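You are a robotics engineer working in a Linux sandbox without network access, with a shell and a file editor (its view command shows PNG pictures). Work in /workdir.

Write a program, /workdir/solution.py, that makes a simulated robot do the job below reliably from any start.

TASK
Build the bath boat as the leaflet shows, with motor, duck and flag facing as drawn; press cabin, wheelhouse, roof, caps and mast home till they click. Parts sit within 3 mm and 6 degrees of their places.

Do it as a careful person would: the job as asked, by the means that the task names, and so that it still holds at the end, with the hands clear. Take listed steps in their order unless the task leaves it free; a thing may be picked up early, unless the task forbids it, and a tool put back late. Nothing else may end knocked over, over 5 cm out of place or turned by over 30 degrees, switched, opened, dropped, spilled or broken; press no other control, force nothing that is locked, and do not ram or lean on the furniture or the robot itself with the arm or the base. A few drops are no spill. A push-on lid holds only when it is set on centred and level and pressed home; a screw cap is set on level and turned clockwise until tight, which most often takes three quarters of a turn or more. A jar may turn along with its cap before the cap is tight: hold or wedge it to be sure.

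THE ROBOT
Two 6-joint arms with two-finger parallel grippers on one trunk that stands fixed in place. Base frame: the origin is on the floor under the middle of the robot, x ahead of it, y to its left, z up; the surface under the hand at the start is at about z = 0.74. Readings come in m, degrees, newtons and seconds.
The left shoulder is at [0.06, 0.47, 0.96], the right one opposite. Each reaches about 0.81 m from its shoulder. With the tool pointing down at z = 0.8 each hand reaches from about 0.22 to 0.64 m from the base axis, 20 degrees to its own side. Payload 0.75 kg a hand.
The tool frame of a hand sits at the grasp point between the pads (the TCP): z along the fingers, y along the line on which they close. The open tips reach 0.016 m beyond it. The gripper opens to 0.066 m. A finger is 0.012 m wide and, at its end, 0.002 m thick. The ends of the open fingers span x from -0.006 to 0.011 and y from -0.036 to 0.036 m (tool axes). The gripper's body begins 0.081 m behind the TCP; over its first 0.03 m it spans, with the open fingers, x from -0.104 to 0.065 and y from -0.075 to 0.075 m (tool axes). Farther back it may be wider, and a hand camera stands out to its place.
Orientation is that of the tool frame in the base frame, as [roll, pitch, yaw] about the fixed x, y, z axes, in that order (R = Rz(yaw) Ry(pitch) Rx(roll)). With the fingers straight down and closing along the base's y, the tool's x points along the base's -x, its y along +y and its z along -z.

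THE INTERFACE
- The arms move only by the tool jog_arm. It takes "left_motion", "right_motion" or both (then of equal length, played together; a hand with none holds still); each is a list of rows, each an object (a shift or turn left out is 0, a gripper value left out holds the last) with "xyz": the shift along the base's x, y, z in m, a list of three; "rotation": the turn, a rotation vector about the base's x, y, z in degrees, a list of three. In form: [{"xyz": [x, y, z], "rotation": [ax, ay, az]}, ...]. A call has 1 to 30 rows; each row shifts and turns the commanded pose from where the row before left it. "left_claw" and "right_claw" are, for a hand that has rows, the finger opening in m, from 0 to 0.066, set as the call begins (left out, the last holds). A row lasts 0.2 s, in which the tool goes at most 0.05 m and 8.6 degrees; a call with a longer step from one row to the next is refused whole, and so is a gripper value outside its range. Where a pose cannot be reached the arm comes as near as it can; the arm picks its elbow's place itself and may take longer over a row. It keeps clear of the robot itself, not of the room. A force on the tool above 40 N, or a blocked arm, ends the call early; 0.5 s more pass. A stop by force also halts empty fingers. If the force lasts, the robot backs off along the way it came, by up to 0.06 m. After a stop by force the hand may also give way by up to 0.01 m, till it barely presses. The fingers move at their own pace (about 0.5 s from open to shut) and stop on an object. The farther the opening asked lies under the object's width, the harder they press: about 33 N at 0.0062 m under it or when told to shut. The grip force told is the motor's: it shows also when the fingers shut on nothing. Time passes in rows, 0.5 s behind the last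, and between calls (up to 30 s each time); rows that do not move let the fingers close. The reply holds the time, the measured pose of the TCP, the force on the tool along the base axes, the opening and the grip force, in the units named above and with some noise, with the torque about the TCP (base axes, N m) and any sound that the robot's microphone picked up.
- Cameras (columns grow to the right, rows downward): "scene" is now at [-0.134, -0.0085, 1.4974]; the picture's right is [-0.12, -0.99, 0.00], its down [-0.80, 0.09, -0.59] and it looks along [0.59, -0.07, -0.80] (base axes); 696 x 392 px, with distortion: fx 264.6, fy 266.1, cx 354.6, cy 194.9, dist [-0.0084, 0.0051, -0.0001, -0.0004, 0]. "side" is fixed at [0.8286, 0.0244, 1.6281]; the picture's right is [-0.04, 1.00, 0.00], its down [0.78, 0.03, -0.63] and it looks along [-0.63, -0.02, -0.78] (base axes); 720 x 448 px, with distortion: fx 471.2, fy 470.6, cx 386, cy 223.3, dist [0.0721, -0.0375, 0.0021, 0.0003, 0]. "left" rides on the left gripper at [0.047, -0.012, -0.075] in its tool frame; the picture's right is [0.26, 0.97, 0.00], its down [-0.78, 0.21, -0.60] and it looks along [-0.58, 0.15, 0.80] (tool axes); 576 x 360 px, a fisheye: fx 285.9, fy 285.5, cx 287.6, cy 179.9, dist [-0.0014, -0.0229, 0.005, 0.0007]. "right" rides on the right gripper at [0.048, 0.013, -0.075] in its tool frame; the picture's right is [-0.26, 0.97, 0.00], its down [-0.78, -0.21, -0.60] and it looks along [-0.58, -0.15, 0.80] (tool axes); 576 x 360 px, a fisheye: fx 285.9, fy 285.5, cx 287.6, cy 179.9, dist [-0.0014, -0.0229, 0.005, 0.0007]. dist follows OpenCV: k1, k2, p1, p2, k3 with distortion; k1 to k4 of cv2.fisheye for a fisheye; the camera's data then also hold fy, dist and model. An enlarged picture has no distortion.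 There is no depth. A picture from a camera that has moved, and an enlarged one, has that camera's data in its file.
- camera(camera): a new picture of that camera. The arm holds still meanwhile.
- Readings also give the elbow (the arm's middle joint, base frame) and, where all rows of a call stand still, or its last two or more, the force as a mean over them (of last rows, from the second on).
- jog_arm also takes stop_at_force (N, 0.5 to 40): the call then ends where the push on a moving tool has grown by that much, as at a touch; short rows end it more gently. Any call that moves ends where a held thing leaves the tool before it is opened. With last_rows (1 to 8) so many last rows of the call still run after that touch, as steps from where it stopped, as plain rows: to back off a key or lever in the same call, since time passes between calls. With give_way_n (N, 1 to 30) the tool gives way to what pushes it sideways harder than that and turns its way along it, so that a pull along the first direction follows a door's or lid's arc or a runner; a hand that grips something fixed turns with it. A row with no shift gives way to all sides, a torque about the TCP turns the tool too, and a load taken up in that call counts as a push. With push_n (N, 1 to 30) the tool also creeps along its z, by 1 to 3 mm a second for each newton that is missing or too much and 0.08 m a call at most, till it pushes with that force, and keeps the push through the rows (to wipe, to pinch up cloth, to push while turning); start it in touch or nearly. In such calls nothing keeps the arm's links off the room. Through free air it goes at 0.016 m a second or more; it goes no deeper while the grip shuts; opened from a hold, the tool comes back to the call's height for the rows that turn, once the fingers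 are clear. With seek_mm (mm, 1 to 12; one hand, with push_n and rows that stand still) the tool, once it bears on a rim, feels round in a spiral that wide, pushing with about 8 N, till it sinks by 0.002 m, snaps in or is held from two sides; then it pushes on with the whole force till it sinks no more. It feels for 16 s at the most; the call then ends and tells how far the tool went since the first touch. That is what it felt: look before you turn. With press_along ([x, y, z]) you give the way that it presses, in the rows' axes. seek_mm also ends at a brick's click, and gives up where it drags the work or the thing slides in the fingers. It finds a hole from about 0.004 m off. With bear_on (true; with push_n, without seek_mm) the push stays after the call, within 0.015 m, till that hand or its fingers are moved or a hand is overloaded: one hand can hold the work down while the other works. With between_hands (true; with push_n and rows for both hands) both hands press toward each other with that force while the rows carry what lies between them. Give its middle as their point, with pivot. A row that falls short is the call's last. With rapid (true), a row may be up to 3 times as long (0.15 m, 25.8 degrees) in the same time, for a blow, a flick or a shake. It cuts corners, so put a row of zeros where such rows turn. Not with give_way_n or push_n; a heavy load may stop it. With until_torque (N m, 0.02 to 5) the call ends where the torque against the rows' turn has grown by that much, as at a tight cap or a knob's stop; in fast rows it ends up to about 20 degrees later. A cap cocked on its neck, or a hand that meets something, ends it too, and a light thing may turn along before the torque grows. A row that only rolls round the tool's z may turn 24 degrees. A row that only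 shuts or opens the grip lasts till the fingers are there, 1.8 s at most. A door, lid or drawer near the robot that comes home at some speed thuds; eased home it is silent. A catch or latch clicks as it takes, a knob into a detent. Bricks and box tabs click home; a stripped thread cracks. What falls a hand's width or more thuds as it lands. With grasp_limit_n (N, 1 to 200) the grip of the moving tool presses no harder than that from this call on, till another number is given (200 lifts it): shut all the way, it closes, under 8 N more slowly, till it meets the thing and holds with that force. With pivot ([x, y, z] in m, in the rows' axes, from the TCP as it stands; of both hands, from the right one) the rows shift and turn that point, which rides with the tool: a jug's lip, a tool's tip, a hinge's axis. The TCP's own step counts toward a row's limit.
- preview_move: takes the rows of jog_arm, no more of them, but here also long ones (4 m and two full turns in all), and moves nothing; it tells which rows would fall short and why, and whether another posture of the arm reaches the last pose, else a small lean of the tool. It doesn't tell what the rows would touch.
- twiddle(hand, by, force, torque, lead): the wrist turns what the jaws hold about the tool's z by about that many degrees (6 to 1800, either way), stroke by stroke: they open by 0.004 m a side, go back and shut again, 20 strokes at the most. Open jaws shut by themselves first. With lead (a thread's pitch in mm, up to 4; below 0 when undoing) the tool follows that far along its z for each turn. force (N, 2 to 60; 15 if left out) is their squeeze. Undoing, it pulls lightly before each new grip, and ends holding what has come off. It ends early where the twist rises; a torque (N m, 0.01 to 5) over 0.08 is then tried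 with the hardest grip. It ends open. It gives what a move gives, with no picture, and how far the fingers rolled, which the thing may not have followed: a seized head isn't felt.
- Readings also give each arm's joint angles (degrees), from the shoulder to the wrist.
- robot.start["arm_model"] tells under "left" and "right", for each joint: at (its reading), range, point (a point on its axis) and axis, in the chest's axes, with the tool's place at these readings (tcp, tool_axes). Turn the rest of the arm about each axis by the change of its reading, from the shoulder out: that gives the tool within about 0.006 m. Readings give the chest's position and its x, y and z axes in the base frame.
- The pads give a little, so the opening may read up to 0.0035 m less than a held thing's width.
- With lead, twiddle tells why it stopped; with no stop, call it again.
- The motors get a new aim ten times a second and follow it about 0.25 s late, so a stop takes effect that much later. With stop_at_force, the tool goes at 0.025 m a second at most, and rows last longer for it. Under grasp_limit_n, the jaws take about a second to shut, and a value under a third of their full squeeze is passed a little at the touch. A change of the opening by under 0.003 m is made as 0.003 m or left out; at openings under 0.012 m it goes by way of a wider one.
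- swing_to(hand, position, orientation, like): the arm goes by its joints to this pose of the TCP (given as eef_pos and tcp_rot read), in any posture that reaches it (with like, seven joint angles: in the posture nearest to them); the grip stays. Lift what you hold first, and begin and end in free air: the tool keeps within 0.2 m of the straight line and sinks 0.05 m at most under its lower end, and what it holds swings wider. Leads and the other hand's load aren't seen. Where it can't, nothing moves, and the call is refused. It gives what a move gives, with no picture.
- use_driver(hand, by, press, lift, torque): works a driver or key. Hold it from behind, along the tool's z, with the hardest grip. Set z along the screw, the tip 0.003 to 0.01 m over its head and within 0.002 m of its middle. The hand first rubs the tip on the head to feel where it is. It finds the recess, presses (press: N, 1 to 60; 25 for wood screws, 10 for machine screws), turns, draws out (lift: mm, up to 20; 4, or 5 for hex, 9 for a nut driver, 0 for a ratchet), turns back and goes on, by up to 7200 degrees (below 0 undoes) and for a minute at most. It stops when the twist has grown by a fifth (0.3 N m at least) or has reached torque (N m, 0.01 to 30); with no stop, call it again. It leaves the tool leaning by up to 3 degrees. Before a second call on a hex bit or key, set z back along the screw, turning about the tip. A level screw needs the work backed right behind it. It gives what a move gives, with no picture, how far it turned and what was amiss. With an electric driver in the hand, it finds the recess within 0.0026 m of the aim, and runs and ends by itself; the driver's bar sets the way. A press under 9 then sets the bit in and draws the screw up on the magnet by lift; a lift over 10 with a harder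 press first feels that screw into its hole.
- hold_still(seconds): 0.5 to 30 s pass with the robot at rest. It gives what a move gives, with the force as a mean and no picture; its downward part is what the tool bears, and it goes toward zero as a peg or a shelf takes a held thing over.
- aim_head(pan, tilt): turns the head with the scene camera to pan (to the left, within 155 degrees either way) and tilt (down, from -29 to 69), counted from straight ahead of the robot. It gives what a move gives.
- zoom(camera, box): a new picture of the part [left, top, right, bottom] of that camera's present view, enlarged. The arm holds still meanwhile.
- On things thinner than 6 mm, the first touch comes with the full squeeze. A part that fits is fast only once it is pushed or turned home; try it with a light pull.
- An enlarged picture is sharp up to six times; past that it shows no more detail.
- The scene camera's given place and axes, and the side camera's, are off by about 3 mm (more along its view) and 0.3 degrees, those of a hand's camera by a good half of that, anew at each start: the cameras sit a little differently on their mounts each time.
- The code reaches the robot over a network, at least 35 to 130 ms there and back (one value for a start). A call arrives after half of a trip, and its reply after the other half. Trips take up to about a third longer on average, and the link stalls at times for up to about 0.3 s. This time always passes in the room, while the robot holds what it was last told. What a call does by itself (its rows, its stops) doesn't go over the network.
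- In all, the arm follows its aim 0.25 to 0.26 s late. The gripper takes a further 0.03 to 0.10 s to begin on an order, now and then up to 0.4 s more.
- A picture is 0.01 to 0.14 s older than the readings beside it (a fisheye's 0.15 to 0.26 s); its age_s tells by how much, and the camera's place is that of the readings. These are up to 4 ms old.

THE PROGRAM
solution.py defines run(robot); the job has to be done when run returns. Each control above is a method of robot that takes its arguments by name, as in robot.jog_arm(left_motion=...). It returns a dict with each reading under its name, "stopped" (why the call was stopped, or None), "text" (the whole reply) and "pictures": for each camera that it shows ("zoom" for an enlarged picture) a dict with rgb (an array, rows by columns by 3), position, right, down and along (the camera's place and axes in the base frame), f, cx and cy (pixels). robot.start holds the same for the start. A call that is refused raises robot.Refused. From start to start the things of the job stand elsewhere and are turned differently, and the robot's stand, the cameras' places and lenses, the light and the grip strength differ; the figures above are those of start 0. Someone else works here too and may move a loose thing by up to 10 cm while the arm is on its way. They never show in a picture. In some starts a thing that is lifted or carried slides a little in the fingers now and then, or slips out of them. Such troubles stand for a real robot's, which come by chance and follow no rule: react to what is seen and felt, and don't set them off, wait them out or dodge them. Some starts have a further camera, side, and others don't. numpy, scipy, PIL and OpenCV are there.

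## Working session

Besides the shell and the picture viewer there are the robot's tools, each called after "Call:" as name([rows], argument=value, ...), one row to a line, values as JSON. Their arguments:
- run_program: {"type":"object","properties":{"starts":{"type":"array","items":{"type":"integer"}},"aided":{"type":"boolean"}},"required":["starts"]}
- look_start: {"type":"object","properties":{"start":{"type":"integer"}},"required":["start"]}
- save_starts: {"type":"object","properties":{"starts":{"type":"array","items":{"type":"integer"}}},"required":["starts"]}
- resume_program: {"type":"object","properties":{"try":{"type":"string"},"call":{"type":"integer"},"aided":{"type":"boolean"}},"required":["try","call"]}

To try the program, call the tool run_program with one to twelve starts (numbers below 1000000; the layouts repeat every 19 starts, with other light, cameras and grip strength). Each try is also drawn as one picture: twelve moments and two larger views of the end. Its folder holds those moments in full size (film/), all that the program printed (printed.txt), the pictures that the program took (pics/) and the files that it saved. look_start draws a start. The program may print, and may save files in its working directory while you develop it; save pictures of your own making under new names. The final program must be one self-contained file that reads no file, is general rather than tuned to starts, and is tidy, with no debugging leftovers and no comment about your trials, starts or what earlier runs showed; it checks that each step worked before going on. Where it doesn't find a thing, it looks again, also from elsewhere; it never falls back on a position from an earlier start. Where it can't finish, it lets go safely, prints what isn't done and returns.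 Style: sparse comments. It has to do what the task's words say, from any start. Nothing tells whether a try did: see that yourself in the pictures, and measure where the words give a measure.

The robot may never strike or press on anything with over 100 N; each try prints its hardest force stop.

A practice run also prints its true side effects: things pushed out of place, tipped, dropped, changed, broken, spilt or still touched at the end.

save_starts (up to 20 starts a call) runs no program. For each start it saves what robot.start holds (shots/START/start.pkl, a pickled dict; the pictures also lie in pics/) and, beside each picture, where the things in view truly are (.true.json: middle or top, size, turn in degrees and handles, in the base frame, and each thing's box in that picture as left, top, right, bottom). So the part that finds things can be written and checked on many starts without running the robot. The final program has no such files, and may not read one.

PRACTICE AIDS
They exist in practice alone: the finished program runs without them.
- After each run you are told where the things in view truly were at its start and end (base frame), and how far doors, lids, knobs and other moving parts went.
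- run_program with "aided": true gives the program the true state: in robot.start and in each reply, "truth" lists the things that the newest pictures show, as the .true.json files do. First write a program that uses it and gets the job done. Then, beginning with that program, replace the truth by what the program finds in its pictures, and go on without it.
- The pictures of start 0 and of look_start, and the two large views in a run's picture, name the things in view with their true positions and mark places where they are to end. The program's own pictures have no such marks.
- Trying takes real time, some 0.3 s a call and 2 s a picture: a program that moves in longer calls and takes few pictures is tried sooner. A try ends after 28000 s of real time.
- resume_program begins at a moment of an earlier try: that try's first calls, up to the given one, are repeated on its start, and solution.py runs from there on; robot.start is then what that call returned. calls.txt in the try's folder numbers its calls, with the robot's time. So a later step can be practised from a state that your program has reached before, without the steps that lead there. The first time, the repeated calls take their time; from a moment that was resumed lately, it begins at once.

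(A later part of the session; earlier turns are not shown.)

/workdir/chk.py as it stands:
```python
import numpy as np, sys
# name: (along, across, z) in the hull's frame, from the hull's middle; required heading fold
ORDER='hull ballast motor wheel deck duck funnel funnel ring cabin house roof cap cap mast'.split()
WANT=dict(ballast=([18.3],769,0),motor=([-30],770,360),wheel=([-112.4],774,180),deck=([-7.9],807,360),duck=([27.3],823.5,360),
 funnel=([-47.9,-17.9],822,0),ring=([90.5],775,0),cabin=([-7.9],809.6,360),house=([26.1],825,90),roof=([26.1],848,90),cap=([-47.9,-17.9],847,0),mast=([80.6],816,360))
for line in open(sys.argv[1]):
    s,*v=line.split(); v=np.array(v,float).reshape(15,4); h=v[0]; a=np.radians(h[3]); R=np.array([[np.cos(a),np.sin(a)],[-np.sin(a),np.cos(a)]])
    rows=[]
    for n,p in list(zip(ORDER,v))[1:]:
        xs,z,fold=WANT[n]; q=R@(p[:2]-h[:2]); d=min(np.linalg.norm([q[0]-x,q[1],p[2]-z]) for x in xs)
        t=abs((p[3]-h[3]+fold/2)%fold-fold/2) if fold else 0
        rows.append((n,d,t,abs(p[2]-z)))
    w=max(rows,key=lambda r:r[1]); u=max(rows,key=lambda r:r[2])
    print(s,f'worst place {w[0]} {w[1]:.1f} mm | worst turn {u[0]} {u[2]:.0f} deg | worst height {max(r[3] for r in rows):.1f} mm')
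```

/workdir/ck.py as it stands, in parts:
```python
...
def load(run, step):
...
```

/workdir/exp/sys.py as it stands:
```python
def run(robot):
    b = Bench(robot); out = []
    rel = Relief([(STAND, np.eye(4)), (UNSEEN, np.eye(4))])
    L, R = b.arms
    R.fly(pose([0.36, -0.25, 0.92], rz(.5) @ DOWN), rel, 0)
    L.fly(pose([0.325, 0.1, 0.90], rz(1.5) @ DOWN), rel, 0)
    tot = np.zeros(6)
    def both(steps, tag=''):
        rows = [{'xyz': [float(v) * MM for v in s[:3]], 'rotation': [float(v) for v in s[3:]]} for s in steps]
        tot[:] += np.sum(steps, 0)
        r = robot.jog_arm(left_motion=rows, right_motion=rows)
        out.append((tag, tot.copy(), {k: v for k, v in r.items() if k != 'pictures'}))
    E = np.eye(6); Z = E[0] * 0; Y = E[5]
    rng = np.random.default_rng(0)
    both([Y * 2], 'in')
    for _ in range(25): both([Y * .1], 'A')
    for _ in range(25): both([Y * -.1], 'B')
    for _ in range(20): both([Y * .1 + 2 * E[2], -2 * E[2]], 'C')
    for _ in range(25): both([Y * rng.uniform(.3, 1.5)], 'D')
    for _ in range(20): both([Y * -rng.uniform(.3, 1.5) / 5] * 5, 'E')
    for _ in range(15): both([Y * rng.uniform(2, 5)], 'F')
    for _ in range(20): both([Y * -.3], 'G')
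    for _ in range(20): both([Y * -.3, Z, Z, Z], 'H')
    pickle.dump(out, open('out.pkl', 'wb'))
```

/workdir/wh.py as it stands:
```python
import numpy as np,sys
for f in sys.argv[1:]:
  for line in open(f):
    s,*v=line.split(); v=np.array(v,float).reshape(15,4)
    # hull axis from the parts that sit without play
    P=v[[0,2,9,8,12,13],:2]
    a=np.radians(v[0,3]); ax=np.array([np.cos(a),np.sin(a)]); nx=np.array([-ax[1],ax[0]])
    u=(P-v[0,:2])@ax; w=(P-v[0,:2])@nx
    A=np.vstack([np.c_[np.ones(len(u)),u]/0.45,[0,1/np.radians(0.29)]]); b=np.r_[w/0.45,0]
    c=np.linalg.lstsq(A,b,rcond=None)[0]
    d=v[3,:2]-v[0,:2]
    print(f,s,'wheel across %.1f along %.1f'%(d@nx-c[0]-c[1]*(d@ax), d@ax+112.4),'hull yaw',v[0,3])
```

Call:
run_program(starts=[103,104,105,106,107,108,109,110,111,112,113,114])

```text
start 103: the program ran to its end; ended at 1459 s after 854 calls; force stops 0; side effects: none; picture: runs/042_start103/film.png
truly, at the start (base frame, m): toy boat hull middle [0.415, 0.067, 0.763], turned 110.0 degrees; ballast weight middle [0.408, 0.256, 0.763], turned 33.0 degrees; clockwork motor middle [0.36, 0.215, 0.752], turned 0.0 degrees; paddle wheel middle [0.441, 0.503, 0.771], turned 0.0 degrees; upper deck middle [0.277, 0.415, 0.759], turned -91.0 degrees; duck captain middle [0.495, 0.357, 0.761], turned -56.0 degrees; boat funnel middle [0.397, -0.138, 0.766], turned 114.0 degrees; boat funnel middle [0.443, -0.168, 0.766], turned 158.0 degrees; toy life ring middle [0.51, -0.297, 0.753], turned 71.0 degrees; boat cabin middle [0.408, 0.363, 0.776], turned 104.0 degrees; wheelhouse middle [0.316, 0.311, 0.765], turned -120.0 degrees; wheelhouse roof middle [0.336, -0.104, 0.752], turned -97.0 degrees; funnel cap middle [0.399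, -0.369, 0.753], turned 141.0 degrees; funnel cap middle [0.297, -0.305, 0.754], turned -179.0 degrees; flag mast middle [0.322, -0.171, 0.754], turned -80.0 degrees; boat parts board middle [0.371, 0.369, 0.747], turned -91.0 degrees
truly, at the end (base frame, m): toy boat hull middle [0.331, -0.006, 0.763], turned -133.0 degrees; ballast weight middle [0.318, -0.02, 0.769], turned 118.0 degrees; clockwork motor middle [0.352, 0.015, 0.77], turned -133.0 degrees; paddle wheel middle [0.408, 0.075, 0.774], turned -133.0 degrees; upper deck middle [0.336, 0.0, 0.807], turned -134.0 degrees; duck captain middle [0.311, -0.026, 0.824], turned -128.0 degrees; boat funnel middle [0.363, 0.029, 0.822], turned 156.0 degrees; boat funnel middle [0.343, 0.006, 0.822], turned 112.0 degrees; toy life ring middle [0.269, -0.072, 0.775], turned 138.0 degrees; boat cabin middle [0.336, -0.001, 0.81], turned -133.0 degrees; wheelhouse middle [0.312, -0.025, 0.825], turned 46.0 degrees; wheelhouse roof middle [0.312, -0.025, 0.848], turned 136.0 degrees; funnel cap middle [0.343, 0.006, 0.847], turned -65.0 degrees; funnel cap middle [0.363, 0.028, 0.847], turned -50.0 degrees; flag mast middle [0.276, -0.065, 0.816], turned -132.0 degrees; boat parts board middle [0.371, 0.369, 0.747], turned -91.0 degrees

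start 104: the program ran to its end; ended at 1789 s after 1056 calls; force stops 0; side effects: none; picture: runs/042_start104/film.png
truly, at the start (base frame, m): toy boat hull middle [0.415, -0.034, 0.763], turned -9.0 degrees; ballast weight middle [0.37, 0.127, 0.763], turned 122.0 degrees; clockwork motor middle [0.524, 0.216, 0.752], turned 81.0 degrees; paddle wheel middle [0.465, 0.289, 0.775], turned -98.0 degrees; upper deck middle [0.266, 0.256, 0.759], turned -86.0 degrees; duck captain middle [0.255, 0.363, 0.749], turned 155.0 degrees; boat funnel middle [0.345, -0.166, 0.758], turned -5.0 degrees; boat funnel middle [0.457, -0.536, 0.751], turned 1.0 degrees; toy life ring middle [0.416, -0.306, 0.753], turned -171.0 degrees; boat cabin middle [0.356, 0.262, 0.787], turned -86.0 degrees; wheelhouse middle [0.319, 0.098, 0.765], turned -149.0 degrees; wheelhouse roof middle [0.386, -0.473, 0.755], turned -52.0 degrees; funnel cap middle [0.47, -0.262, 0.754], turned -39.0 degrees; funnel cap middle [0.334, -0.383, 0.754], turned -7.0 degrees; flag mast middle [0.462, -0.439, 0.754], turned 92.0 degrees; boat parts board middle [0.364, 0.217, 0.747], turned -86.0 degrees
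truly, at the end (base frame, m): toy boat hull middle [0.327, -0.025, 0.763], turned -134.0 degrees; ballast weight middle [0.315, -0.039, 0.769], turned -73.0 degrees; clockwork motor middle [0.347, -0.004, 0.77], turned -133.0 degrees; paddle wheel middle [0.405, 0.055, 0.774], turned -134.0 degrees; upper deck middle [0.332, -0.019, 0.807], turned -134.0 degrees; duck captain middle [0.308, -0.044, 0.824], turned -133.0 degrees; boat funnel middle [0.359, 0.009, 0.822], turned -120.0 degrees; boat funnel middle [0.339, -0.013, 0.822], turned 28.0 degrees; toy life ring middle [0.264, -0.091, 0.775], turned -88.0 degrees; boat cabin middle [0.332, -0.02, 0.81], turned -134.0 degrees; wheelhouse middle [0.309, -0.044, 0.825], turned 46.0 degrees; wheelhouse roof middle [0.309, -0.044, 0.848], turned 45.0 degrees; funnel cap middle [0.36, 0.009, 0.847], turned 28.0 degrees; funnel cap middle [0.339, -0.013, 0.847], turned 32.0 degrees; flag mast middle [0.271, -0.084, 0.816], turned -133.0 degrees; boat trim board middle [0.38, -0.385, 0.752], turned -90.0 degrees

start 105: the program ran to its end; ended at 1667 s after 942 calls; force stops 0; side effects: none; picture: runs/042_start105/film.png
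truly, at the start (base frame, m): toy boat hull middle [0.464, 0.044, 0.763], turned 115.0 degrees; ballast weight middle [0.471, 0.48, 0.751], turned 4.0 degrees; clockwork motor middle [0.527, 0.336, 0.764], turned -66.0 degrees; paddle wheel middle [0.51, 0.248, 0.775], turned 101.0 degrees; upper deck middle [0.316, 0.364, 0.759], turned -88.0 degrees; duck captain middle [0.447, 0.237, 0.761], turned 141.0 degrees; boat funnel middle [0.347, -0.325, 0.766], turned -1.0 degrees; boat funnel middle [0.515, -0.432, 0.751], turned -179.0 degrees; toy life ring middle [0.444, -0.152, 0.751], turned -177.0 degrees; boat cabin middle [0.389, 0.442, 0.776], turned -105.0 degrees; wheelhouse middle [0.362, 0.239, 0.765], turned 93.0 degrees; wheelhouse roof middle [0.43, -0.408, 0.755], turned 43.0 degrees; funnel cap middle [0.384, -0.232, 0.754], turned 117.0 degrees; funnel cap middle [0.526, -0.279, 0.754], turned -128.0 degrees; flag mast middle [0.404, -0.335, 0.754], turned 17.0 degrees; boat parts board middle [0.412, 0.321, 0.747], turned -88.0 degrees
truly, at the end (base frame, m): toy boat hull middle [0.329, -0.002, 0.763], turned -90.0 degrees; clockwork motor middle [0.329, 0.028, 0.77], turned -90.0 degrees; paddle wheel middle [0.33, 0.11, 0.774], turned 90.0 degrees; upper deck middle [0.329, 0.006, 0.807], turned -90.0 degrees; duck captain middle [0.329, -0.029, 0.824], turned -87.0 degrees; boat funnel middle [0.329, 0.046, 0.822], turned -44.0 degrees; boat funnel middle [0.329, 0.016, 0.822], turned 121.0 degrees; toy life ring middle [0.328, -0.093, 0.775], turned -43.0 degrees; boat cabin middle [0.329, 0.006, 0.81], turned -90.0 degrees; wheelhouse middle [0.329, -0.028, 0.825], turned 180.0 degrees; wheelhouse roof middle [0.329, -0.028, 0.848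], turned 180.0 degrees; funnel cap middle [0.329, 0.046, 0.847], turned -160.0 degrees; funnel cap middle [0.329, 0.016, 0.847], turned -152.0 degrees; flag mast middle [0.328, -0.083, 0.816], turned -91.0 degrees; boat parts board middle [0.412, 0.321, 0.747], turned -88.0 degrees; boat trim board middle [0.429, -0.283, 0.752], turned -88.0 degrees

start 106: the program ran to its end; ended at 1345 s after 814 calls; force stops 0; side effects: none; picture: runs/042_start106/film.png
truly, at the start (base frame, m): toy boat hull middle [0.409, -0.047, 0.763], turned 171.0 degrees; ballast weight middle [0.406, 0.185, 0.763], turned -13.0 degrees; clockwork motor middle [0.457, 0.12, 0.764], turned 43.0 degrees; paddle wheel middle [0.507, 0.4, 0.766], turned -145.0 degrees; upper deck middle [0.285, 0.27, 0.759], turned -90.0 degrees; duck captain middle [0.454, 0.21, 0.761], turned -93.0 degrees; boat funnel middle [0.522, -0.522, 0.755], turned -104.0 degrees; boat funnel middle [0.446, -0.442, 0.766], turned 17.0 degrees; toy life ring middle [0.327, -0.515, 0.752], turned -123.0 degrees; boat cabin middle [0.375, 0.27, 0.787], turned -90.0 degrees; wheelhouse middle [0.531, 0.197, 0.762], turned 1.0 degrees; wheelhouse roof middle [0.375, -0.289, 0.755], turned -60.0 degrees; funnel cap middle [0.332, -0.415, 0.754], turned 30.0 degrees; funnel cap middle [0.296, -0.362, 0.754], turned -49.0 degrees; flag mast middle [0.43, -0.315, 0.754], turned 148.0 degrees; boat parts board middle [0.38, 0.225, 0.747], turned -90.0 degrees
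truly, at the end (base frame, m): toy boat hull middle [0.284, -0.05, 0.763], turned -92.0 degrees; ballast weight middle [0.283, -0.068, 0.769], turned -139.0 degrees; clockwork motor middle [0.285, -0.02, 0.77], turned -92.0 degrees; paddle wheel middle [0.288, 0.062, 0.774], turned 87.0 degrees; upper deck middle [0.284, -0.042, 0.807], turned -92.0 degrees; duck captain middle [0.283, -0.077, 0.824], turned -91.0 degrees; boat funnel middle [0.285, -0.032, 0.822], turned -65.0 degrees; boat funnel middle [0.286, -0.003, 0.822], turned 43.0 degrees; toy life ring middle [0.28, -0.14, 0.775], turned 89.0 degrees; boat cabin middle [0.284, -0.042, 0.81], turned -92.0 degrees; wheelhouse middle [0.282, -0.076, 0.826], turned 88.0 degrees; wheelhouse roof middle [0.282, -0.076, 0.848], turned -92.0 degrees; funnel cap middle [0.284, -0.032, 0.847], turned 138.0 degrees; funnel cap middle [0.285, -0.002, 0.847], turned 41.0 degrees; flag mast middle [0.28, -0.13, 0.816], turned -92.0 degrees; boat trim board middle [0.38, -0.392, 0.752], turned -96.0 degrees

start 107: the program ran to its end; ended at 1255 s after 758 calls; force stops 0; side effects: none; picture: runs/042_start107/film.png
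truly, at the start (base frame, m): toy boat hull middle [0.466, 0.024, 0.763], turned 101.0 degrees; ballast weight middle [0.321, 0.279, 0.763], turned -6.0 degrees; clockwork motor middle [0.462, 0.199, 0.76], turned 90.0 degrees; paddle wheel middle [0.443, 0.409, 0.775], turned -91.0 degrees; upper deck middle [0.272, 0.386, 0.759], turned -91.0 degrees; duck captain middle [0.282, 0.286, 0.761], turned -121.0 degrees; boat funnel middle [0.5, -0.295, 0.766], turned -31.0 degrees; boat funnel middle [0.413, -0.358, 0.766], turned -86.0 degrees; toy life ring middle [0.284, -0.301, 0.753], turned -92.0 degrees; boat cabin middle [0.362, 0.384, 0.787], turned -91.0 degrees; wheelhouse middle [0.305, 0.203, 0.762], turned -102.0 degrees; wheelhouse roof middle [0.362, -0.283, 0.755], turned -70.0 degrees; funnel cap middle [0.282, -0.217, 0.754], turned -72.0 degrees; funnel cap middle [0.346, -0.404, 0.754], turned 175.0 degrees; flag mast middle [0.471, -0.165, 0.751], turned -146.0 degrees; boat parts board middle [0.366, 0.339, 0.747], turned -91.0 degrees
truly, at the end (base frame, m): toy boat hull middle [0.3, -0.001, 0.763], turned -74.0 degrees; ballast weight middle [0.305, -0.019, 0.769], turned -114.0 degrees; clockwork motor middle [0.292, 0.027, 0.77], turned -74.0 degrees; paddle wheel middle [0.27, 0.106, 0.774], turned -74.0 degrees; upper deck middle [0.298, 0.006, 0.807], turned -74.0 degrees; duck captain middle [0.307, -0.028, 0.823], turned -73.0 degrees; boat funnel middle [0.287, 0.044, 0.822], turned 45.0 degrees; boat funnel middle [0.296, 0.016, 0.822], turned -45.0 degrees; toy life ring middle [0.325, -0.088, 0.775], turned -29.0 degrees; boat cabin middle [0.298, 0.006, 0.809], turned -74.0 degrees; wheelhouse middle [0.307, -0.027, 0.825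], turned -74.0 degrees; wheelhouse roof middle [0.307, -0.027, 0.848], turned 106.0 degrees; funnel cap middle [0.287, 0.044, 0.847], turned -115.0 degrees; funnel cap middle [0.295, 0.016, 0.847], turned -62.0 degrees; flag mast middle [0.323, -0.079, 0.816], turned -74.0 degrees; boat parts board middle [0.366, 0.339, 0.747], turned -91.0 degrees

start 108: the program ran to its end; ended at 1506 s after 907 calls; force stops 0; side effects: none; picture: runs/042_start108/film.png
truly, at the start (base frame, m): toy boat hull middle [0.34, -0.08, 0.763], turned -104.0 degrees; ballast weight middle [0.347, 0.136, 0.763], turned 150.0 degrees; clockwork motor middle [0.428, 0.073, 0.752], turned -48.0 degrees; paddle wheel middle [0.394, 0.3, 0.775], turned -91.0 degrees; upper deck middle [0.224, 0.277, 0.759], turned -91.0 degrees; duck captain middle [0.435, 0.151, 0.761], turned -36.0 degrees; boat funnel middle [0.444, -0.391, 0.766], turned -75.0 degrees; boat funnel middle [0.231, -0.484, 0.766], turned 9.0 degrees; toy life ring middle [0.373, -0.413, 0.753], turned 36.0 degrees; boat cabin middle [0.314, 0.275, 0.787], turned -91.0 degrees; wheelhouse middle [0.411, 0.206, 0.765], turned 41.0 degrees; wheelhouse roof middle [0.33, -0.279, 0.755], turned 129.0 degrees; funnel cap middle [0.32, -0.346, 0.754], turned -96.0 degrees; funnel cap middle [0.32, -0.47, 0.754], turned 104.0 degrees; flag mast middle [0.43, -0.321, 0.752], turned 110.0 degrees; boat parts board middle [0.318, 0.23, 0.747], turned -91.0 degrees
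truly, at the end (base frame, m): toy boat hull middle [0.331, -0.022, 0.763], turned -30.0 degrees; ballast weight middle [0.347, -0.032, 0.769], turned 93.0 degrees; clockwork motor middle [0.305, -0.007, 0.77], turned -30.0 degrees; paddle wheel middle [0.234, 0.033, 0.774], turned -29.0 degrees; upper deck middle [0.324, -0.019, 0.807], turned -30.0 degrees; duck captain middle [0.354, -0.037, 0.823], turned -31.0 degrees; boat funnel middle [0.289, 0.001, 0.822], turned -35.0 degrees; boat funnel middle [0.315, -0.013, 0.822], turned -169.0 degrees; toy life ring middle [0.41, -0.066, 0.775], turned 167.0 degrees; boat cabin middle [0.324, -0.019, 0.809], turned -30.0 degrees; wheelhouse middle [0.353, -0.036, 0.825], turned 150.0 degrees; wheelhouse roof middle [0.353, -0.036, 0.848], turned -120.0 degrees; funnel cap middle [0.289, 0.001, 0.847], turned 0.0 degrees; funnel cap middle [0.315, -0.014, 0.847], turned -126.0 degrees; flag mast middle [0.401, -0.062, 0.816], turned -29.0 degrees; boat trim board middle [0.321, -0.388, 0.752], turned -93.0 degrees

start 109: the program ran to its end; ended at 1438 s after 810 calls; force stops 0; side effects: none; picture: runs/042_start109/film.png
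truly, at the start (base frame, m): toy boat hull middle [0.407, -0.09, 0.763], turned 78.0 degrees; ballast weight middle [0.436, 0.375, 0.751], turned 2.0 degrees; clockwork motor middle [0.467, 0.266, 0.763], turned -89.0 degrees; paddle wheel middle [0.391, 0.115, 0.775], turned -2.0 degrees; upper deck middle [0.228, 0.257, 0.759], turned -89.0 degrees; duck captain middle [0.281, 0.157, 0.761], turned 89.0 degrees; boat funnel middle [0.352, -0.263, 0.766], turned 60.0 degrees; boat funnel middle [0.449, -0.497, 0.766], turned 45.0 degrees; toy life ring middle [0.328, -0.512, 0.752], turned 28.0 degrees; boat cabin middle [0.318, 0.259, 0.787], turned -89.0 degrees; wheelhouse middle [0.324, 0.093, 0.765], turned -57.0 degrees; wheelhouse roof middle [0.264, -0.322, 0.755], turned -67.0 degrees; funnel cap middle [0.377, -0.308, 0.754], turned -172.0 degrees; funnel cap middle [0.405, -0.261, 0.754], turned 6.0 degrees; flag mast middle [0.457, -0.354, 0.751], turned 164.0 degrees; boat parts board middle [0.324, 0.214, 0.747], turned -89.0 degrees
truly, at the end (base frame, m): toy boat hull middle [0.346, -0.199, 0.763], turned -50.0 degrees; ballast weight middle [0.359, -0.213, 0.769], turned -143.0 degrees; clockwork motor middle [0.328, -0.176, 0.77], turned -50.0 degrees; paddle wheel middle [0.272, -0.116, 0.774], turned -50.0 degrees; upper deck middle [0.342, -0.193, 0.807], turned -50.0 degrees; duck captain middle [0.365, -0.22, 0.824], turned -54.0 degrees; boat funnel middle [0.316, -0.162, 0.822], turned 158.0 degrees; boat funnel middle [0.336, -0.186, 0.822], turned 99.0 degrees; toy life ring middle [0.404, -0.269, 0.775], turned -92.0 degrees; boat cabin middle [0.342, -0.193, 0.81], turned -50.0 degrees; wheelhouse middle [0.364, -0.219, 0.825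], turned 130.0 degrees; wheelhouse roof middle [0.364, -0.219, 0.848], turned 40.0 degrees; funnel cap middle [0.335, -0.185, 0.847], turned 112.0 degrees; funnel cap middle [0.316, -0.162, 0.847], turned 134.0 degrees; flag mast middle [0.383, -0.356, 0.794], turned 57.0 degrees; boat trim board middle [0.32, -0.414, 0.752], turned -95.0 degrees
The boat is not finished: the mast is not in place (the boat has moved). Not fitted: mast.

start 110: the program ran to its end; ended at 1760 s after 1004 calls; force stops 0; side effects: none; picture: runs/042_start110/film.png
truly, at the start (base frame, m): toy boat hull middle [0.339, 0.019, 0.763], turned 158.0 degrees; ballast weight middle [0.377, 0.249, 0.763], turned -20.0 degrees; clockwork motor middle [0.482, 0.231, 0.752], turned -137.0 degrees; paddle wheel middle [0.402, 0.439, 0.775], turned -93.0 degrees; upper deck middle [0.231, 0.423, 0.759], turned -93.0 degrees; duck captain middle [0.477, 0.335, 0.749], turned -57.0 degrees; boat funnel middle [0.491, -0.22, 0.751], turned 105.0 degrees; boat funnel middle [0.352, -0.13, 0.766], turned 127.0 degrees; toy life ring middle [0.39, -0.204, 0.753], turned 127.0 degrees; boat cabin middle [0.321, 0.418, 0.787], turned -93.0 degrees; wheelhouse middle [0.269, 0.259, 0.765], turned -156.0 degrees; wheelhouse roof middle [0.265, -0.327, 0.755], turned 93.0 degrees; funnel cap middle [0.341, -0.359, 0.751], turned 66.0 degrees; funnel cap middle [0.308, -0.176, 0.754], turned -70.0 degrees; flag mast middle [0.237, -0.158, 0.754], turned -2.0 degrees; boat trim board middle [0.324, -0.227, 0.752], turned -82.0 degrees
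truly, at the end (base frame, m): toy boat hull middle [0.323, 0.021, 0.763], turned -30.0 degrees; ballast weight middle [0.339, 0.012, 0.769], turned -33.0 degrees; clockwork motor middle [0.297, 0.036, 0.77], turned -29.0 degrees; paddle wheel middle [0.225, 0.076, 0.774], turned 151.0 degrees; upper deck middle [0.317, 0.025, 0.807], turned -29.0 degrees; duck captain middle [0.347, 0.008, 0.823], turned -28.0 degrees; boat funnel middle [0.308, 0.03, 0.822], turned 117.0 degrees; boat funnel middle [0.281, 0.044, 0.822], turned -32.0 degrees; toy life ring middle [0.402, -0.023, 0.775], turned -58.0 degrees; boat cabin middle [0.316, 0.025, 0.809], turned -30.0 degrees; wheelhouse middle [0.346, 0.009, 0.825], turned -30.0 degrees; wheelhouse roof middle [0.346, 0.009, 0.848], turned 60.0 degrees; funnel cap middle [0.308, 0.029, 0.847], turned -40.0 degrees; funnel cap middle [0.282, 0.044, 0.847], turned 82.0 degrees; flag mast middle [0.393, -0.019, 0.816], turned -30.0 degrees; boat parts board middle [0.324, 0.372, 0.747], turned -93.0 degrees

start 111: the program ran to its end; ended at 1419 s after 807 calls; force stops 0; side effects: none; picture: runs/042_start111/film.png
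truly, at the start (base frame, m): toy boat hull middle [0.426, -0.117, 0.763], turned 74.0 degrees; ballast weight middle [0.385, 0.046, 0.763], turned 77.0 degrees; clockwork motor middle [0.283, 0.045, 0.764], turned -92.0 degrees; paddle wheel middle [0.417, 0.238, 0.775], turned 105.0 degrees; upper deck middle [0.296, 0.241, 0.759], turned 179.0 degrees; duck captain middle [0.296, 0.307, 0.753], turned -105.0 degrees; boat funnel middle [0.346, -0.486, 0.766], turned -122.0 degrees; boat funnel middle [0.228, -0.425, 0.766], turned -108.0 degrees; toy life ring middle [0.406, -0.46, 0.753], turned -42.0 degrees; boat cabin middle [0.31, 0.132, 0.776], turned -81.0 degrees; wheelhouse middle [0.414, 0.163, 0.765], turned 69.0 degrees; wheelhouse roof middle [0.283, -0.392, 0.755], turned -26.0 degrees; funnel cap middle [0.46, -0.513, 0.752], turned -81.0 degrees; funnel cap middle [0.316, -0.532, 0.754], turned 128.0 degrees; flag mast middle [0.392, -0.385, 0.754], turned -83.0 degrees; boat parts board middle [0.307, 0.163, 0.747], turned -91.0 degrees
truly, at the end (base frame, m): toy boat hull middle [0.313, -0.034, 0.763], turned -1.0 degrees; ballast weight middle [0.332, -0.034, 0.769], turned 133.0 degrees; clockwork motor middle [0.283, -0.033, 0.77], turned -1.0 degrees; paddle wheel middle [0.202, -0.03, 0.774], turned 179.0 degrees; upper deck middle [0.305, -0.034, 0.807], turned 0.0 degrees; duck captain middle [0.34, -0.034, 0.824], turned -2.0 degrees; boat funnel middle [0.295, -0.034, 0.822], turned 62.0 degrees; boat funnel middle [0.266, -0.033, 0.822], turned -110.0 degrees; toy life ring middle [0.403, -0.036, 0.775], turned 135.0 degrees; boat cabin middle [0.305, -0.034, 0.81], turned -1.0 degrees; wheelhouse middle [0.339, -0.034, 0.825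], turned -92.0 degrees; wheelhouse roof middle [0.339, -0.034, 0.848], turned -92.0 degrees; funnel cap middle [0.295, -0.034, 0.847], turned 70.0 degrees; funnel cap middle [0.265, -0.033, 0.847], turned 141.0 degrees; flag mast middle [0.394, -0.035, 0.816], turned -1.0 degrees; boat trim board middle [0.315, -0.446, 0.752], turned -86.0 degrees

start 112: the program ran to its end; ended at 1551 s after 893 calls; force stops 0; side effects: none; picture: runs/042_start112/film.png
truly, at the start (base frame, m): toy boat hull middle [0.457, 0.022, 0.763], turned 1.0 degrees; ballast weight middle [0.586, 0.272, 0.751], turned 90.0 degrees; clockwork motor middle [0.444, 0.255, 0.764], turned 144.0 degrees; paddle wheel middle [0.505, 0.395, 0.775], turned -90.0 degrees; upper deck middle [0.335, 0.37, 0.759], turned -90.0 degrees; duck captain middle [0.488, 0.444, 0.761], turned 163.0 degrees; boat funnel middle [0.54, -0.128, 0.751], turned -2.0 degrees; boat funnel middle [0.516, -0.448, 0.751], turned 174.0 degrees; toy life ring middle [0.392, -0.401, 0.753], turned 47.0 degrees; boat cabin middle [0.425, 0.369, 0.787], turned -90.0 degrees; wheelhouse middle [0.372, 0.251, 0.765], turned 65.0 degrees; wheelhouse roof middle [0.376, -0.182, 0.755], turned 58.0 degrees; funnel cap middle [0.375, -0.337, 0.754], turned -164.0 degrees; funnel cap middle [0.525, -0.209, 0.754], turned 128.0 degrees; flag mast middle [0.356, -0.276, 0.754], turned 27.0 degrees; boat parts board middle [0.43, 0.324, 0.747], turned -90.0 degrees
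truly, at the end (base frame, m): toy boat hull middle [0.345, -0.007, 0.763], turned -89.0 degrees; ballast weight middle [0.346, -0.025, 0.769], turned -41.0 degrees; clockwork motor middle [0.345, 0.023, 0.77], turned -89.0 degrees; paddle wheel middle [0.344, 0.105, 0.774], turned -89.0 degrees; upper deck middle [0.345, 0.0, 0.807], turned -88.0 degrees; duck captain middle [0.347, -0.034, 0.824], turned -86.0 degrees; boat funnel middle [0.344, 0.04, 0.822], turned 151.0 degrees; boat funnel middle [0.345, 0.011, 0.822], turned -44.0 degrees; toy life ring middle [0.348, -0.097, 0.775], turned 137.0 degrees; boat cabin middle [0.345, 0.001, 0.81], turned -89.0 degrees; wheelhouse middle [0.347, -0.033, 0.825], turned 92.0 degrees; wheelhouse roof middle [0.347, -0.033, 0.848], turned 2.0 degrees; funnel cap middle [0.345, 0.011, 0.847], turned 51.0 degrees; funnel cap middle [0.344, 0.041, 0.847], turned 161.0 degrees; flag mast middle [0.347, -0.087, 0.816], turned -88.0 degrees; boat parts board middle [0.43, 0.324, 0.747], turned -90.0 degrees

start 113: the program ran to its end; ended at 1638 s after 958 calls; force stops 0; side effects: none; picture: runs/042_start113/film.png
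truly, at the start (base frame, m): toy boat hull middle [0.426, -0.05, 0.763], turned -124.0 degrees; ballast weight middle [0.37, 0.183, 0.763], turned 87.0 degrees; clockwork motor middle [0.424, 0.293, 0.764], turned 22.0 degrees; paddle wheel middle [0.367, 0.39, 0.775], turned 13.0 degrees; upper deck middle [0.228, 0.367, 0.759], turned -97.0 degrees; duck captain middle [0.474, 0.336, 0.75], turned -85.0 degrees; boat funnel middle [0.316, -0.248, 0.766], turned -91.0 degrees; boat funnel middle [0.421, -0.45, 0.766], turned 8.0 degrees; toy life ring middle [0.269, -0.372, 0.753], turned 100.0 degrees; boat cabin middle [0.291, 0.227, 0.776], turned 21.0 degrees; wheelhouse middle [0.467, 0.138, 0.757], turned 122.0 degrees; wheelhouse roof middle [0.313, -0.464, 0.753], turned -168.0 degrees; funnel cap middle [0.351, -0.29, 0.754], turned 51.0 degrees; funnel cap middle [0.351, -0.36, 0.754], turned -56.0 degrees; flag mast middle [0.239, -0.224, 0.754], turned 25.0 degrees; boat parts board middle [0.317, 0.311, 0.747], turned -97.0 degrees
truly, at the end (base frame, m): toy boat hull middle [0.281, -0.031, 0.763], turned -89.0 degrees; ballast weight middle [0.282, -0.05, 0.769], turned 55.0 degrees; clockwork motor middle [0.281, -0.001, 0.77], turned -89.0 degrees; paddle wheel middle [0.28, 0.081, 0.774], turned -89.0 degrees; upper deck middle [0.282, -0.023, 0.807], turned -89.0 degrees; duck captain middle [0.283, -0.058, 0.824], turned -87.0 degrees; boat funnel middle [0.281, 0.017, 0.822], turned -29.0 degrees; boat funnel middle [0.282, -0.013, 0.822], turned 37.0 degrees; toy life ring middle [0.283, -0.121, 0.775], turned 166.0 degrees; boat cabin middle [0.281, -0.023, 0.81], turned -89.0 degrees; wheelhouse middle [0.282, -0.057, 0.825], turned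 90.0 degrees; wheelhouse roof middle [0.282, -0.057, 0.848], turned 1.0 degrees; funnel cap middle [0.28, 0.017, 0.847], turned 66.0 degrees; funnel cap middle [0.281, -0.013, 0.847], turned 51.0 degrees; flag mast middle [0.282, -0.111, 0.816], turned -89.0 degrees; boat trim board middle [0.317, -0.328, 0.752], turned -90.0 degrees

start 114: the program ran to its end; ended at 1455 s after 879 calls; force stops 1, the hardest at 41 N; side effects: none; picture: runs/042_start114/film.png
truly, at the start (base frame, m): toy boat hull middle [0.431, -0.016, 0.763], turned 97.0 degrees; ballast weight middle [0.375, 0.171, 0.763], turned -109.0 degrees; clockwork motor middle [0.302, 0.204, 0.764], turned -26.0 degrees; paddle wheel middle [0.444, 0.457, 0.772], turned 146.0 degrees; upper deck middle [0.228, 0.321, 0.759], turned -91.0 degrees; duck captain middle [0.43, 0.297, 0.761], turned 144.0 degrees; boat funnel middle [0.369, -0.294, 0.766], turned -28.0 degrees; boat funnel middle [0.406, -0.494, 0.751], turned 168.0 degrees; toy life ring middle [0.248, -0.459, 0.753], turned 162.0 degrees; boat cabin middle [0.311, 0.308, 0.776], turned -81.0 degrees; wheelhouse middle [0.428, 0.199, 0.765], turned -44.0 degrees; wheelhouse roof middle [0.273, -0.228, 0.755], turned 167.0 degrees; funnel cap middle [0.417, -0.201, 0.751], turned -83.0 degrees; funnel cap middle [0.464, -0.303, 0.754], turned 78.0 degrees; flag mast middle [0.361, -0.385, 0.754], turned 106.0 degrees; boat parts board middle [0.322, 0.274, 0.747], turned -91.0 degrees
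truly, at the end (base frame, m): toy boat hull middle [0.276, -0.008, 0.763], turned -90.0 degrees; ballast weight middle [0.276, -0.027, 0.769], turned 142.0 degrees; clockwork motor middle [0.276, 0.022, 0.77], turned -90.0 degrees; paddle wheel middle [0.275, 0.104, 0.774], turned 90.0 degrees; upper deck middle [0.275, -0.001, 0.807], turned -90.0 degrees; duck captain middle [0.276, -0.036, 0.823], turned -88.0 degrees; boat funnel middle [0.276, 0.039, 0.822], turned -16.0 degrees; boat funnel middle [0.275, 0.009, 0.822], turned -30.0 degrees; toy life ring middle [0.276, -0.098, 0.775], turned 90.0 degrees; boat cabin middle [0.276, -0.001, 0.809], turned -90.0 degrees; wheelhouse middle [0.276, -0.035, 0.825], turned 91.0 degrees; wheelhouse roof middle [0.276, -0.035, 0.848], turned -89.0 degrees; funnel cap middle [0.276, 0.039, 0.847], turned -51.0 degrees; funnel cap middle [0.276, 0.009, 0.847], turned 155.0 degrees; flag mast middle [0.275, -0.089, 0.816], turned -90.0 degrees; boat trim board middle [0.33, -0.335, 0.752], turned -90.0 degrees
```

```bash
cd /workdir && cat > e042.txt <<'E'
103 331 -6 763 -133 318 -20 769 118 352 15 770 -133 408 75 774 -133 336 0 807 -134 311 -26 824 -128 363 29 822 156 343 6 822 112 269 -72 775 138 336 -1 810 -133 312 -25 825 46 312 -25 848 136 343 6 847 -65 363 28 847 -50 276 -65 816 -132
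104 327 -25 763 -134 315 -39 769 -73 347 -4 770 -133 405 55 774 -134 332 -19 807 -134 308 -44 824 -133 359 9 822 -120 339 -13 822 28 264 -91 775 -88 332 -20 810 -134 309 -44 825 46 309 -44 848 45 360 9 847 28 339 -13 847 32 271 -84 816 -133
105 329 -2 763 -90 329 -20 769 0 329 28 770 -90 330 110 774 90 329 6 807 -90 329 -29 824 -87 329 46 822 -44 329 16 822 121 328 -93 775 -43 329 6 810 -90 329 -28 825 180 329 -28 848 180 329 46 847 -160 329 16 847 -152 328 -83 816 -91
106 284 -50 763 -92 283 -68 769 -139 285 -20 770 -92 288 62 774 87 284 -42 807 -92 283 -77 824 -91 285 -32 822 -65 286 -3 822 43 280 -140 775 89 284 -42 810 -92 282 -76 826 88 282 -76 848 -92 284 -32 847 138 285 -2 847 41 280 -130 816 -92
107 300 -1 763 -74 305 -19 769 -114 292 27 770 -74 270 106 774 -74 298 6 807 -74 307 -28 823 -73 287 44 822 45 296 16 822 -45 325 -88 775 -29 298 6 809 -74 307 -27 825 -74 307 -27 848 106 287 44 847 -115 295 16 847 -62 323 -79 816 -74
108 331 -22 763 -30 347 -32 769 93 305 -7 770 -30 234 33 774 -29 324 -19 807 -30 354 -37 823 -31 289 1 822 -35 315 -13 822 -169 410 -66 775 167 324 -19 809 -30 353 -36 825 150 353 -36 848 -120 289 1 847 0 315 -14 847 -126 401 -62 816 -29
109 346 -199 763 -50 359 -213 769 -143 328 -176 770 -50 272 -116 774 -50 342 -193 807 -50 365 -220 824 -54 316 -162 822 158 336 -186 822 99 404 -269 775 -92 342 -193 810 -50 364 -219 825 130 364 -219 848 40 335 -185 847 112 316 -162 847 134 383 -356 794 57
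110 323 21 763 -30 339 12 769 -33 297 36 770 -29 225 76 774 151 317 25 807 -29 347 8 823 -28 308 30 822 117 281 44 822 -32 402 -23 775 -58 316 25 809 -30 346 9 825 -30 346 9 848 60 308 29 847 -40 282 44 847 82 393 -19 816 -30
111 313 -34 763 -1 332 -34 769 133 283 -33 770 -1 202 -30 774 179 305 -34 807 0 340 -34 824 -2 295 -34 822 62 266 -33 822 -110 403 -36 775 135 305 -34 810 -1 339 -34 825 -92 339 -34 848 -92 295 -34 847 70 265 -33 847 141 394 -35 816 -1
112 345 -7 763 -89 346 -25 769 -41 345 23 770 -89 344 105 774 -89 345 0 807 -88 347 -34 824 -86 344 40 822 151 345 11 822 -44 348 -97 775 137 345 1 810 -89 347 -33 825 92 347 -33 848 2 345 11 847 51 344 41 847 161 347 -87 816 -88
113 281 -31 763 -89 282 -50 769 55 281 -1 770 -89 280 81 774 -89 282 -23 807 -89 283 -58 824 -87 281 17 822 -29 282 -13 822 37 283 -121 775 166 281 -23 810 -89 282 -57 825 90 282 -57 848 1 280 17 847 66 281 -13 847 51 282 -111 816 -89
114 276 -8 763 -90 276 -27 769 142 276 22 770 -90 275 104 774 90 275 -1 807 -90 276 -36 823 -88 276 39 822 -16 275 9 822 -30 276 -98 775 90 276 -1 809 -90 276 -35 825 91 276 -35 848 -89 276 39 847 -51 276 9 847 155 275 -89 816 -90
E
python3 chk.py e042.txt; python3 wh.py e042.txt; wc -c runs/042_start*/printed.txt; ls runs/042_start109 runs/042_start109/pics | tail -40; tail -30 runs/042_start109/calls.txt
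```

```text
103 worst place duck 1.5 mm | worst turn duck 5 deg | worst height 0.5 mm
104 worst place funnel 1.4 mm | worst turn motor 1 deg | worst height 0.5 mm
105 worst place ring 1.1 mm | worst turn duck 3 deg | worst height 0.5 mm
106 worst place house 1.5 mm | worst turn wheel 1 deg | worst height 1.0 mm
107 worst place wheel 1.4 mm | worst turn duck 1 deg | worst height 0.6 mm
108 worst place duck 1.6 mm | worst turn wheel 1 deg | worst height 0.6 mm
109 worst place mast 98.9 mm | worst turn mast 107 deg | worst height 22.0 mm
110 worst place ring 1.4 mm | worst turn duck 2 deg | worst height 0.6 mm
111 worst place wheel 2.5 mm | worst turn deck 1 deg | worst height 0.5 mm
112 worst place duck 1.6 mm | worst turn duck 3 deg | worst height 0.5 mm
113 worst place duck 1.6 mm | worst turn duck 2 deg | worst height 0.5 mm
114 worst place deck 1.3 mm | worst turn duck 2 deg | worst height 0.6 mm
e042.txt 103 wheel across 0.3 along 0.6 hull yaw -133.0
e042.txt 104 wheel across 0.6 along 0.7 hull yaw -134.0
e042.txt 105 wheel across 0.6 along 0.4 hull yaw -90.0
e042.txt 106 wheel across 0.3 along 0.3 hull yaw -92.0
e042.txt 107 wheel across 0.7 along 1.3 hull yaw -74.0
e042.txt 108 wheel across 0.5 along 0.9 hull yaw -30.0
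e042.txt 109 wheel across -4.5 along 1.3 hull yaw -50.0
e042.txt 110 wheel across -0.5 along 0.0 hull yaw -30.0
e042.txt 111 wheel across 1.8 along 1.3 hull yaw -1.0
e042.txt 112 wheel across 1.2 along 0.4 hull yaw -89.0
e042.txt 113 wheel across 0.9 along 0.4 hull yaw -89.0
e042.txt 114 wheel across -1.0 along 0.4 hull yaw -90.0
 0 runs/042_start103/printed.txt
 0 runs/042_start104/printed.txt
 0 runs/042_start105/printed.txt
 0 runs/042_start106/printed.txt
 0 runs/042_start107/printed.txt
 0 runs/042_start108/printed.txt
91 runs/042_start109/printed.txt
 0 runs/042_start110/printed.txt
 0 runs/042_start111/printed.txt
 0 runs/042_start112/printed.txt
 0 runs/042_start113/printed.txt
 0 runs/042_start114/printed.txt
91 total
803_zoom.json
803_zoom.png
804_zoom.json
804_zoom.png
805_zoom.json
805_zoom.png
806_zoom.json
806_zoom.png
807_zoom.json
807_zoom.png
808_zoom.json
808_zoom.png
809_zoom.json
809_zoom.png
810_zoom.json
810_zoom.png
811_zoom.json
811_zoom.png
812_zoom.json
812_zoom.png
813_zoom.json
813_zoom.png
817_zoom.json
817_zoom.png
821_zoom.json
821_zoom.png
825_zoom.json
825_zoom.png
838_zoom.json
838_zoom.png
841_zoom.json
841_zoom.png
845_zoom.json
845_zoom.png
851_zoom.json
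851_zoom.png
854_zoom.json
854_zoom.png
861_zoom.json
861_zoom.png
781 1393.9 s jog_arm
782 1394.0 s zoom
783 1396.1 s jog_arm
784 1398.1 s jog_arm
785 1398.2 s zoom
786 1399.7 s jog_arm
787 1403.8 s jog_arm
788 1405.6 s jog_arm
789 1405.7 s zoom
790 1407.0 s jog_arm
791 1408.9 s jog_arm
792 1411.7 s jog_arm
793 1413.5 s jog_arm
794 1413.7 s zoom
795 1415.3 s jog_arm
796 1417.2 s jog_arm
797 1417.3 s zoom
798 1419.5 s jog_arm
799 1421.6 s jog_arm
800 1423.8 s jog_arm
801 1425.9 s jog_arm
802 1428.3 s jog_arm
803 1429.8 s jog_arm
804 1429.9 s zoom
805 1431.7 s jog_arm
806 1433.1 s jog_arm
807 1434.5 s jog_arm
808 1435.5 s jog_arm
809 1437.0 s jog_arm
810 1438.2 s jog_arm
```

View /workdir/runs/042_start109/film.png

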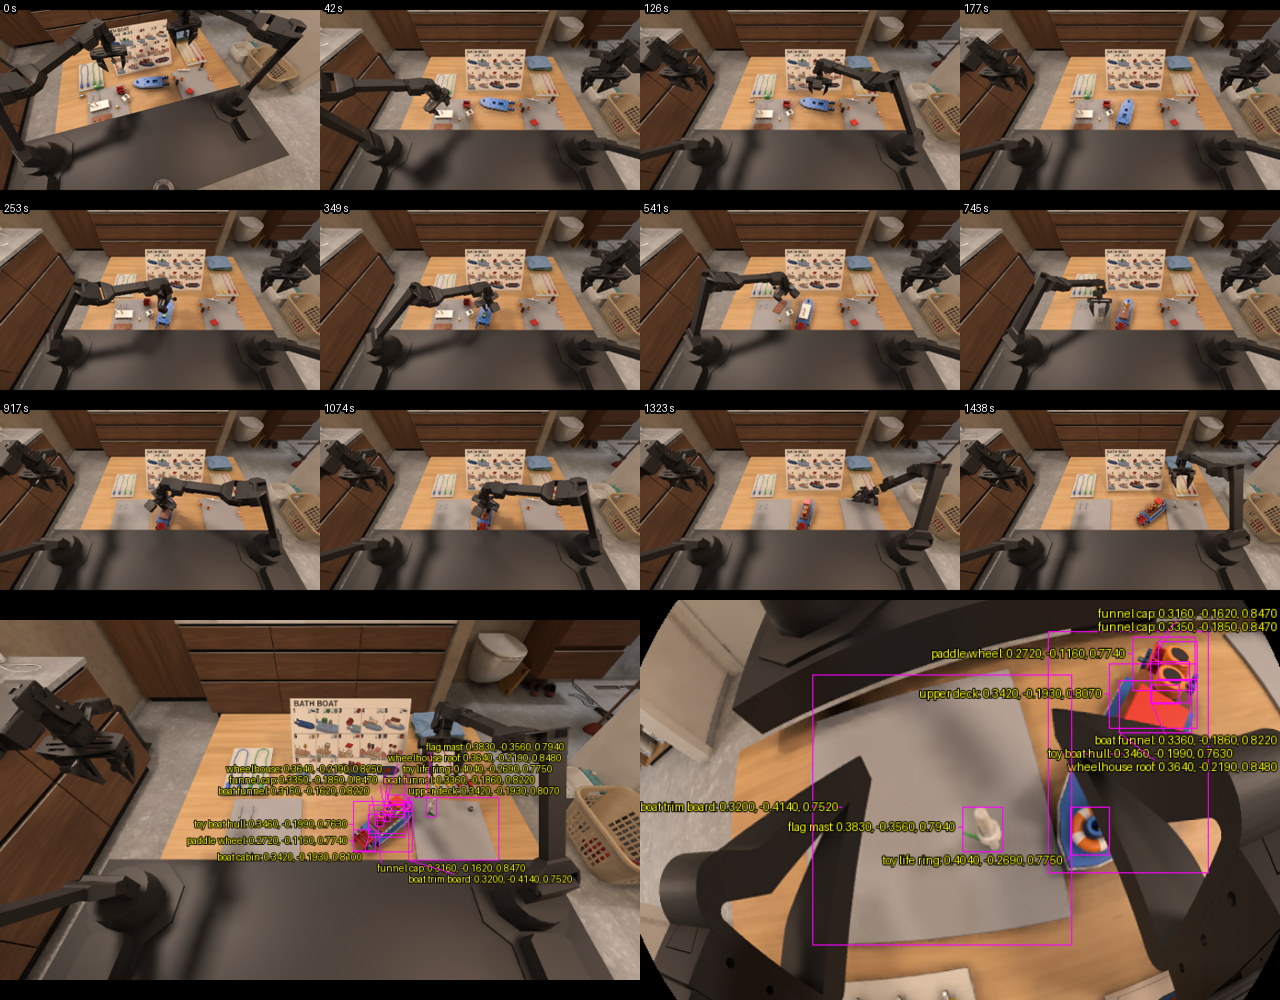

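```bash
cd /workdir && sed -n 715,810p runs/042_start109/calls.txt | awk '{printf "%s:%s:%s  ", $1,$2,$4} END{print ""}'; ls runs/042_start109/pics/*.png | tail -42 | xargs -n1 basename | tr '\n' ' '; cat mont.py
```

```text
715:1278.5:jog_arm  716:1284.5:jog_arm  717:1286.1:jog_arm  718:1286.2:zoom  719:1290.0:jog_arm  720:1296.3:jog_arm  721:1297.9:jog_arm  722:1298.0:zoom  723:1301.6:jog_arm  724:1308.0:jog_arm  725:1309.7:jog_arm  726:1309.8:zoom  727:1311.7:jog_arm  728:1313.1:jog_arm  729:1315.0:jog_arm  730:1315.1:zoom  731:1317.1:jog_arm  732:1318.7:jog_arm  733:1320.7:jog_arm  734:1322.9:jog_arm  735:1324.6:jog_arm  736:1326.2:jog_arm  737:1327.4:jog_arm  738:1329.8:jog_arm  739:1332.1:jog_arm  740:1336.7:jog_arm  741:1337.8:aim_head  742:1337.9:camera  743:1338.0:zoom  744:1338.2:zoom  745:1338.3:zoom  746:1338.4:zoom  747:1338.5:zoom  748:1338.7:zoom  749:1338.8:zoom  750:1338.9:zoom  751:1339.0:zoom  752:1339.2:zoom  753:1339.3:zoom  754:1339.4:zoom  755:1339.5:zoom  756:1339.7:zoom  757:1339.8:zoom  758:1346.3:jog_arm  759:1348.3:jog_arm  760:1350.2:jog_arm  761:1350.3:zoom  762:1354.1:jog_arm  763:1360.5:jog_arm  764:1362.3:jog_arm  765:1362.4:zoom  766:1364.7:jog_arm  767:1366.1:jog_arm  768:1368.0:jog_arm  769:1368.1:zoom  770:1370.3:jog_arm  771:1372.0:jog_arm  772:1374.0:jog_arm  773:1376.0:jog_arm  774:1377.7:jog_arm  775:1379.3:jog_arm  776:1380.7:jog_arm  777:1382.8:jog_arm  778:1384.8:jog_arm  779:1386.8:jog_arm  780:1392.3:jog_arm  781:1393.9:jog_arm  782:1394.0:zoom  783:1396.1:jog_arm  784:1398.1:jog_arm  785:1398.2:zoom  786:1399.7:jog_arm  787:1403.8:jog_arm  788:1405.6:jog_arm  789:1405.7:zoom  790:1407.0:jog_arm  791:1408.9:jog_arm  792:1411.7:jog_arm  793:1413.5:jog_arm  794:1413.7:zoom  795:1415.3:jog_arm  796:1417.2:jog_arm  797:1417.3:zoom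  798:1419.5:jog_arm  799:1421.6:jog_arm  800:1423.8:jog_arm  801:1425.9:jog_arm  802:1428.3:jog_arm  803:1429.8:jog_arm  804:1429.9:zoom  805:1431.7:jog_arm  806:1433.1:jog_arm  807:1434.5:jog_arm  808:1435.5:jog_arm  809:1437.0:jog_arm  810:1438.2:jog_arm  
700_zoom.png 709_zoom.png 712_zoom.png 716_zoom.png 730_zoom.png 733_zoom.png 736_zoom.png 748_zoom.png 753_zoom.png 757_zoom.png 761_zoom.png 765_zoom.png 769_zoom.png 773_zoom.png 777_zoom.png 781_zoom.png 785_zoom.png 798_scene.png 799_zoom.png 800_zoom.png 801_zoom.png 802_zoom.png 803_zoom.png 804_zoom.png 805_zoom.png 806_zoom.png 807_zoom.png 808_zoom.png 809_zoom.png 810_zoom.png 811_zoom.png 812_zoom.png 813_zoom.png 817_zoom.png 821_zoom.png 825_zoom.png 838_zoom.png 841_zoom.png 845_zoom.png 851_zoom.png 854_zoom.png 861_zoom.png import sys
from PIL import Image
def mont(files,out,cols=2,scale=1.0):
    ims=[Image.open(f).convert('RGB') if isinstance(f,str) else Image.fromarray(f) for f in files]
    ims=[i.resize((int(i.width*scale),int(i.height*scale)),Image.LANCZOS) if scale!=1 else i for i in ims]
    w=max(i.width for i in ims);h=max(i.height for i in ims)
    rows=(len(ims)+cols-1)//cols
    M=Image.new('RGB',(w*cols,h*rows))
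    for k,i in enumerate(ims): M.paste(i,((k%cols)*w,(k//cols)*h))
    M.save(out)
if __name__=='__main__':
    mont(sys.argv[4:],sys.argv[1],int(sys.argv[2]),float(sys.argv[3]))
```

```bash
cd /workdir && P=runs/042_start109/pics; python3 mont.py t.png 4 0.55 $P/{748,753,757,761,765,769,773,777,781,785}_zoom.png $P/798_scene.png $P/{817,821,825,838,841,845,851,854,861}_zoom.png; python3 - <<'E'
import json,glob
for n in (748,753,757,761,765,769,773,777,781,785,817,821,825,838,841,845,851,854,861):
    j=json.load(open(f'/workdir/runs/042_start109/pics/{n}_zoom.json'))
    print(n,j.get('position'),j.get('along'))
E
```

```text
748 [0.4485, -0.0723, 0.8936] [-0.4118, 0.4469, -0.7942]
753 [0.4674, -0.3889, 0.9074] [-0.2122, 0.1615, -0.9638]
757 [0.4241, -0.4379, 0.8491] [0.4228, 0.8898, -0.1717]
761 [0.4555, -0.3764, 0.9015] [-0.0853, 0.0565, -0.9948]
765 [0.4275, -0.4395, 0.8365] [0.3938, 0.9082, -0.1418]
769 [0.4276, -0.4395, 0.8359] [0.3816, 0.89, -0.2496]
773 [0.4598, -0.3801, 0.8958] [-0.1187, 0.1224, -0.9854]
777 [0.4147, -0.4341, 0.8319] [0.4477, 0.886, -0.1206]
781 [0.4768, -0.3828, 0.8903] [-0.2329, 0.1684, -0.9578]
785 [0.4689, -0.3906, 0.8664] [-0.2169, 0.2643, -0.9398]
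817 [0.4711, -0.326, 0.8636] [-0.3341, -0.4473, -0.8297]
821 [0.4151, -0.4344, 0.8246] [0.4298, 0.8794, -0.2049]
825 [0.4217, -0.4369, 0.8167] [0.3903, 0.8877, -0.2443]
838 [0.4543, -0.065, 0.9242] [-0.2785, 0.12, -0.9529]
841 [0.4563, -0.0669, 0.9197] [-0.2862, 0.1457, -0.947]
845 [0.4116, -0.3178, 0.8811] [-0.189, -0.2168, -0.9577]
851 [0.4439, -0.336, 0.8832] [-0.4272, -0.1244, -0.8955]
854 [0.4431, -0.3375, 0.873] [-0.4361, -0.1257, -0.8911]
861 [0.4492, -0.339, 0.9015] [-0.4629, -0.1059, -0.88]
```

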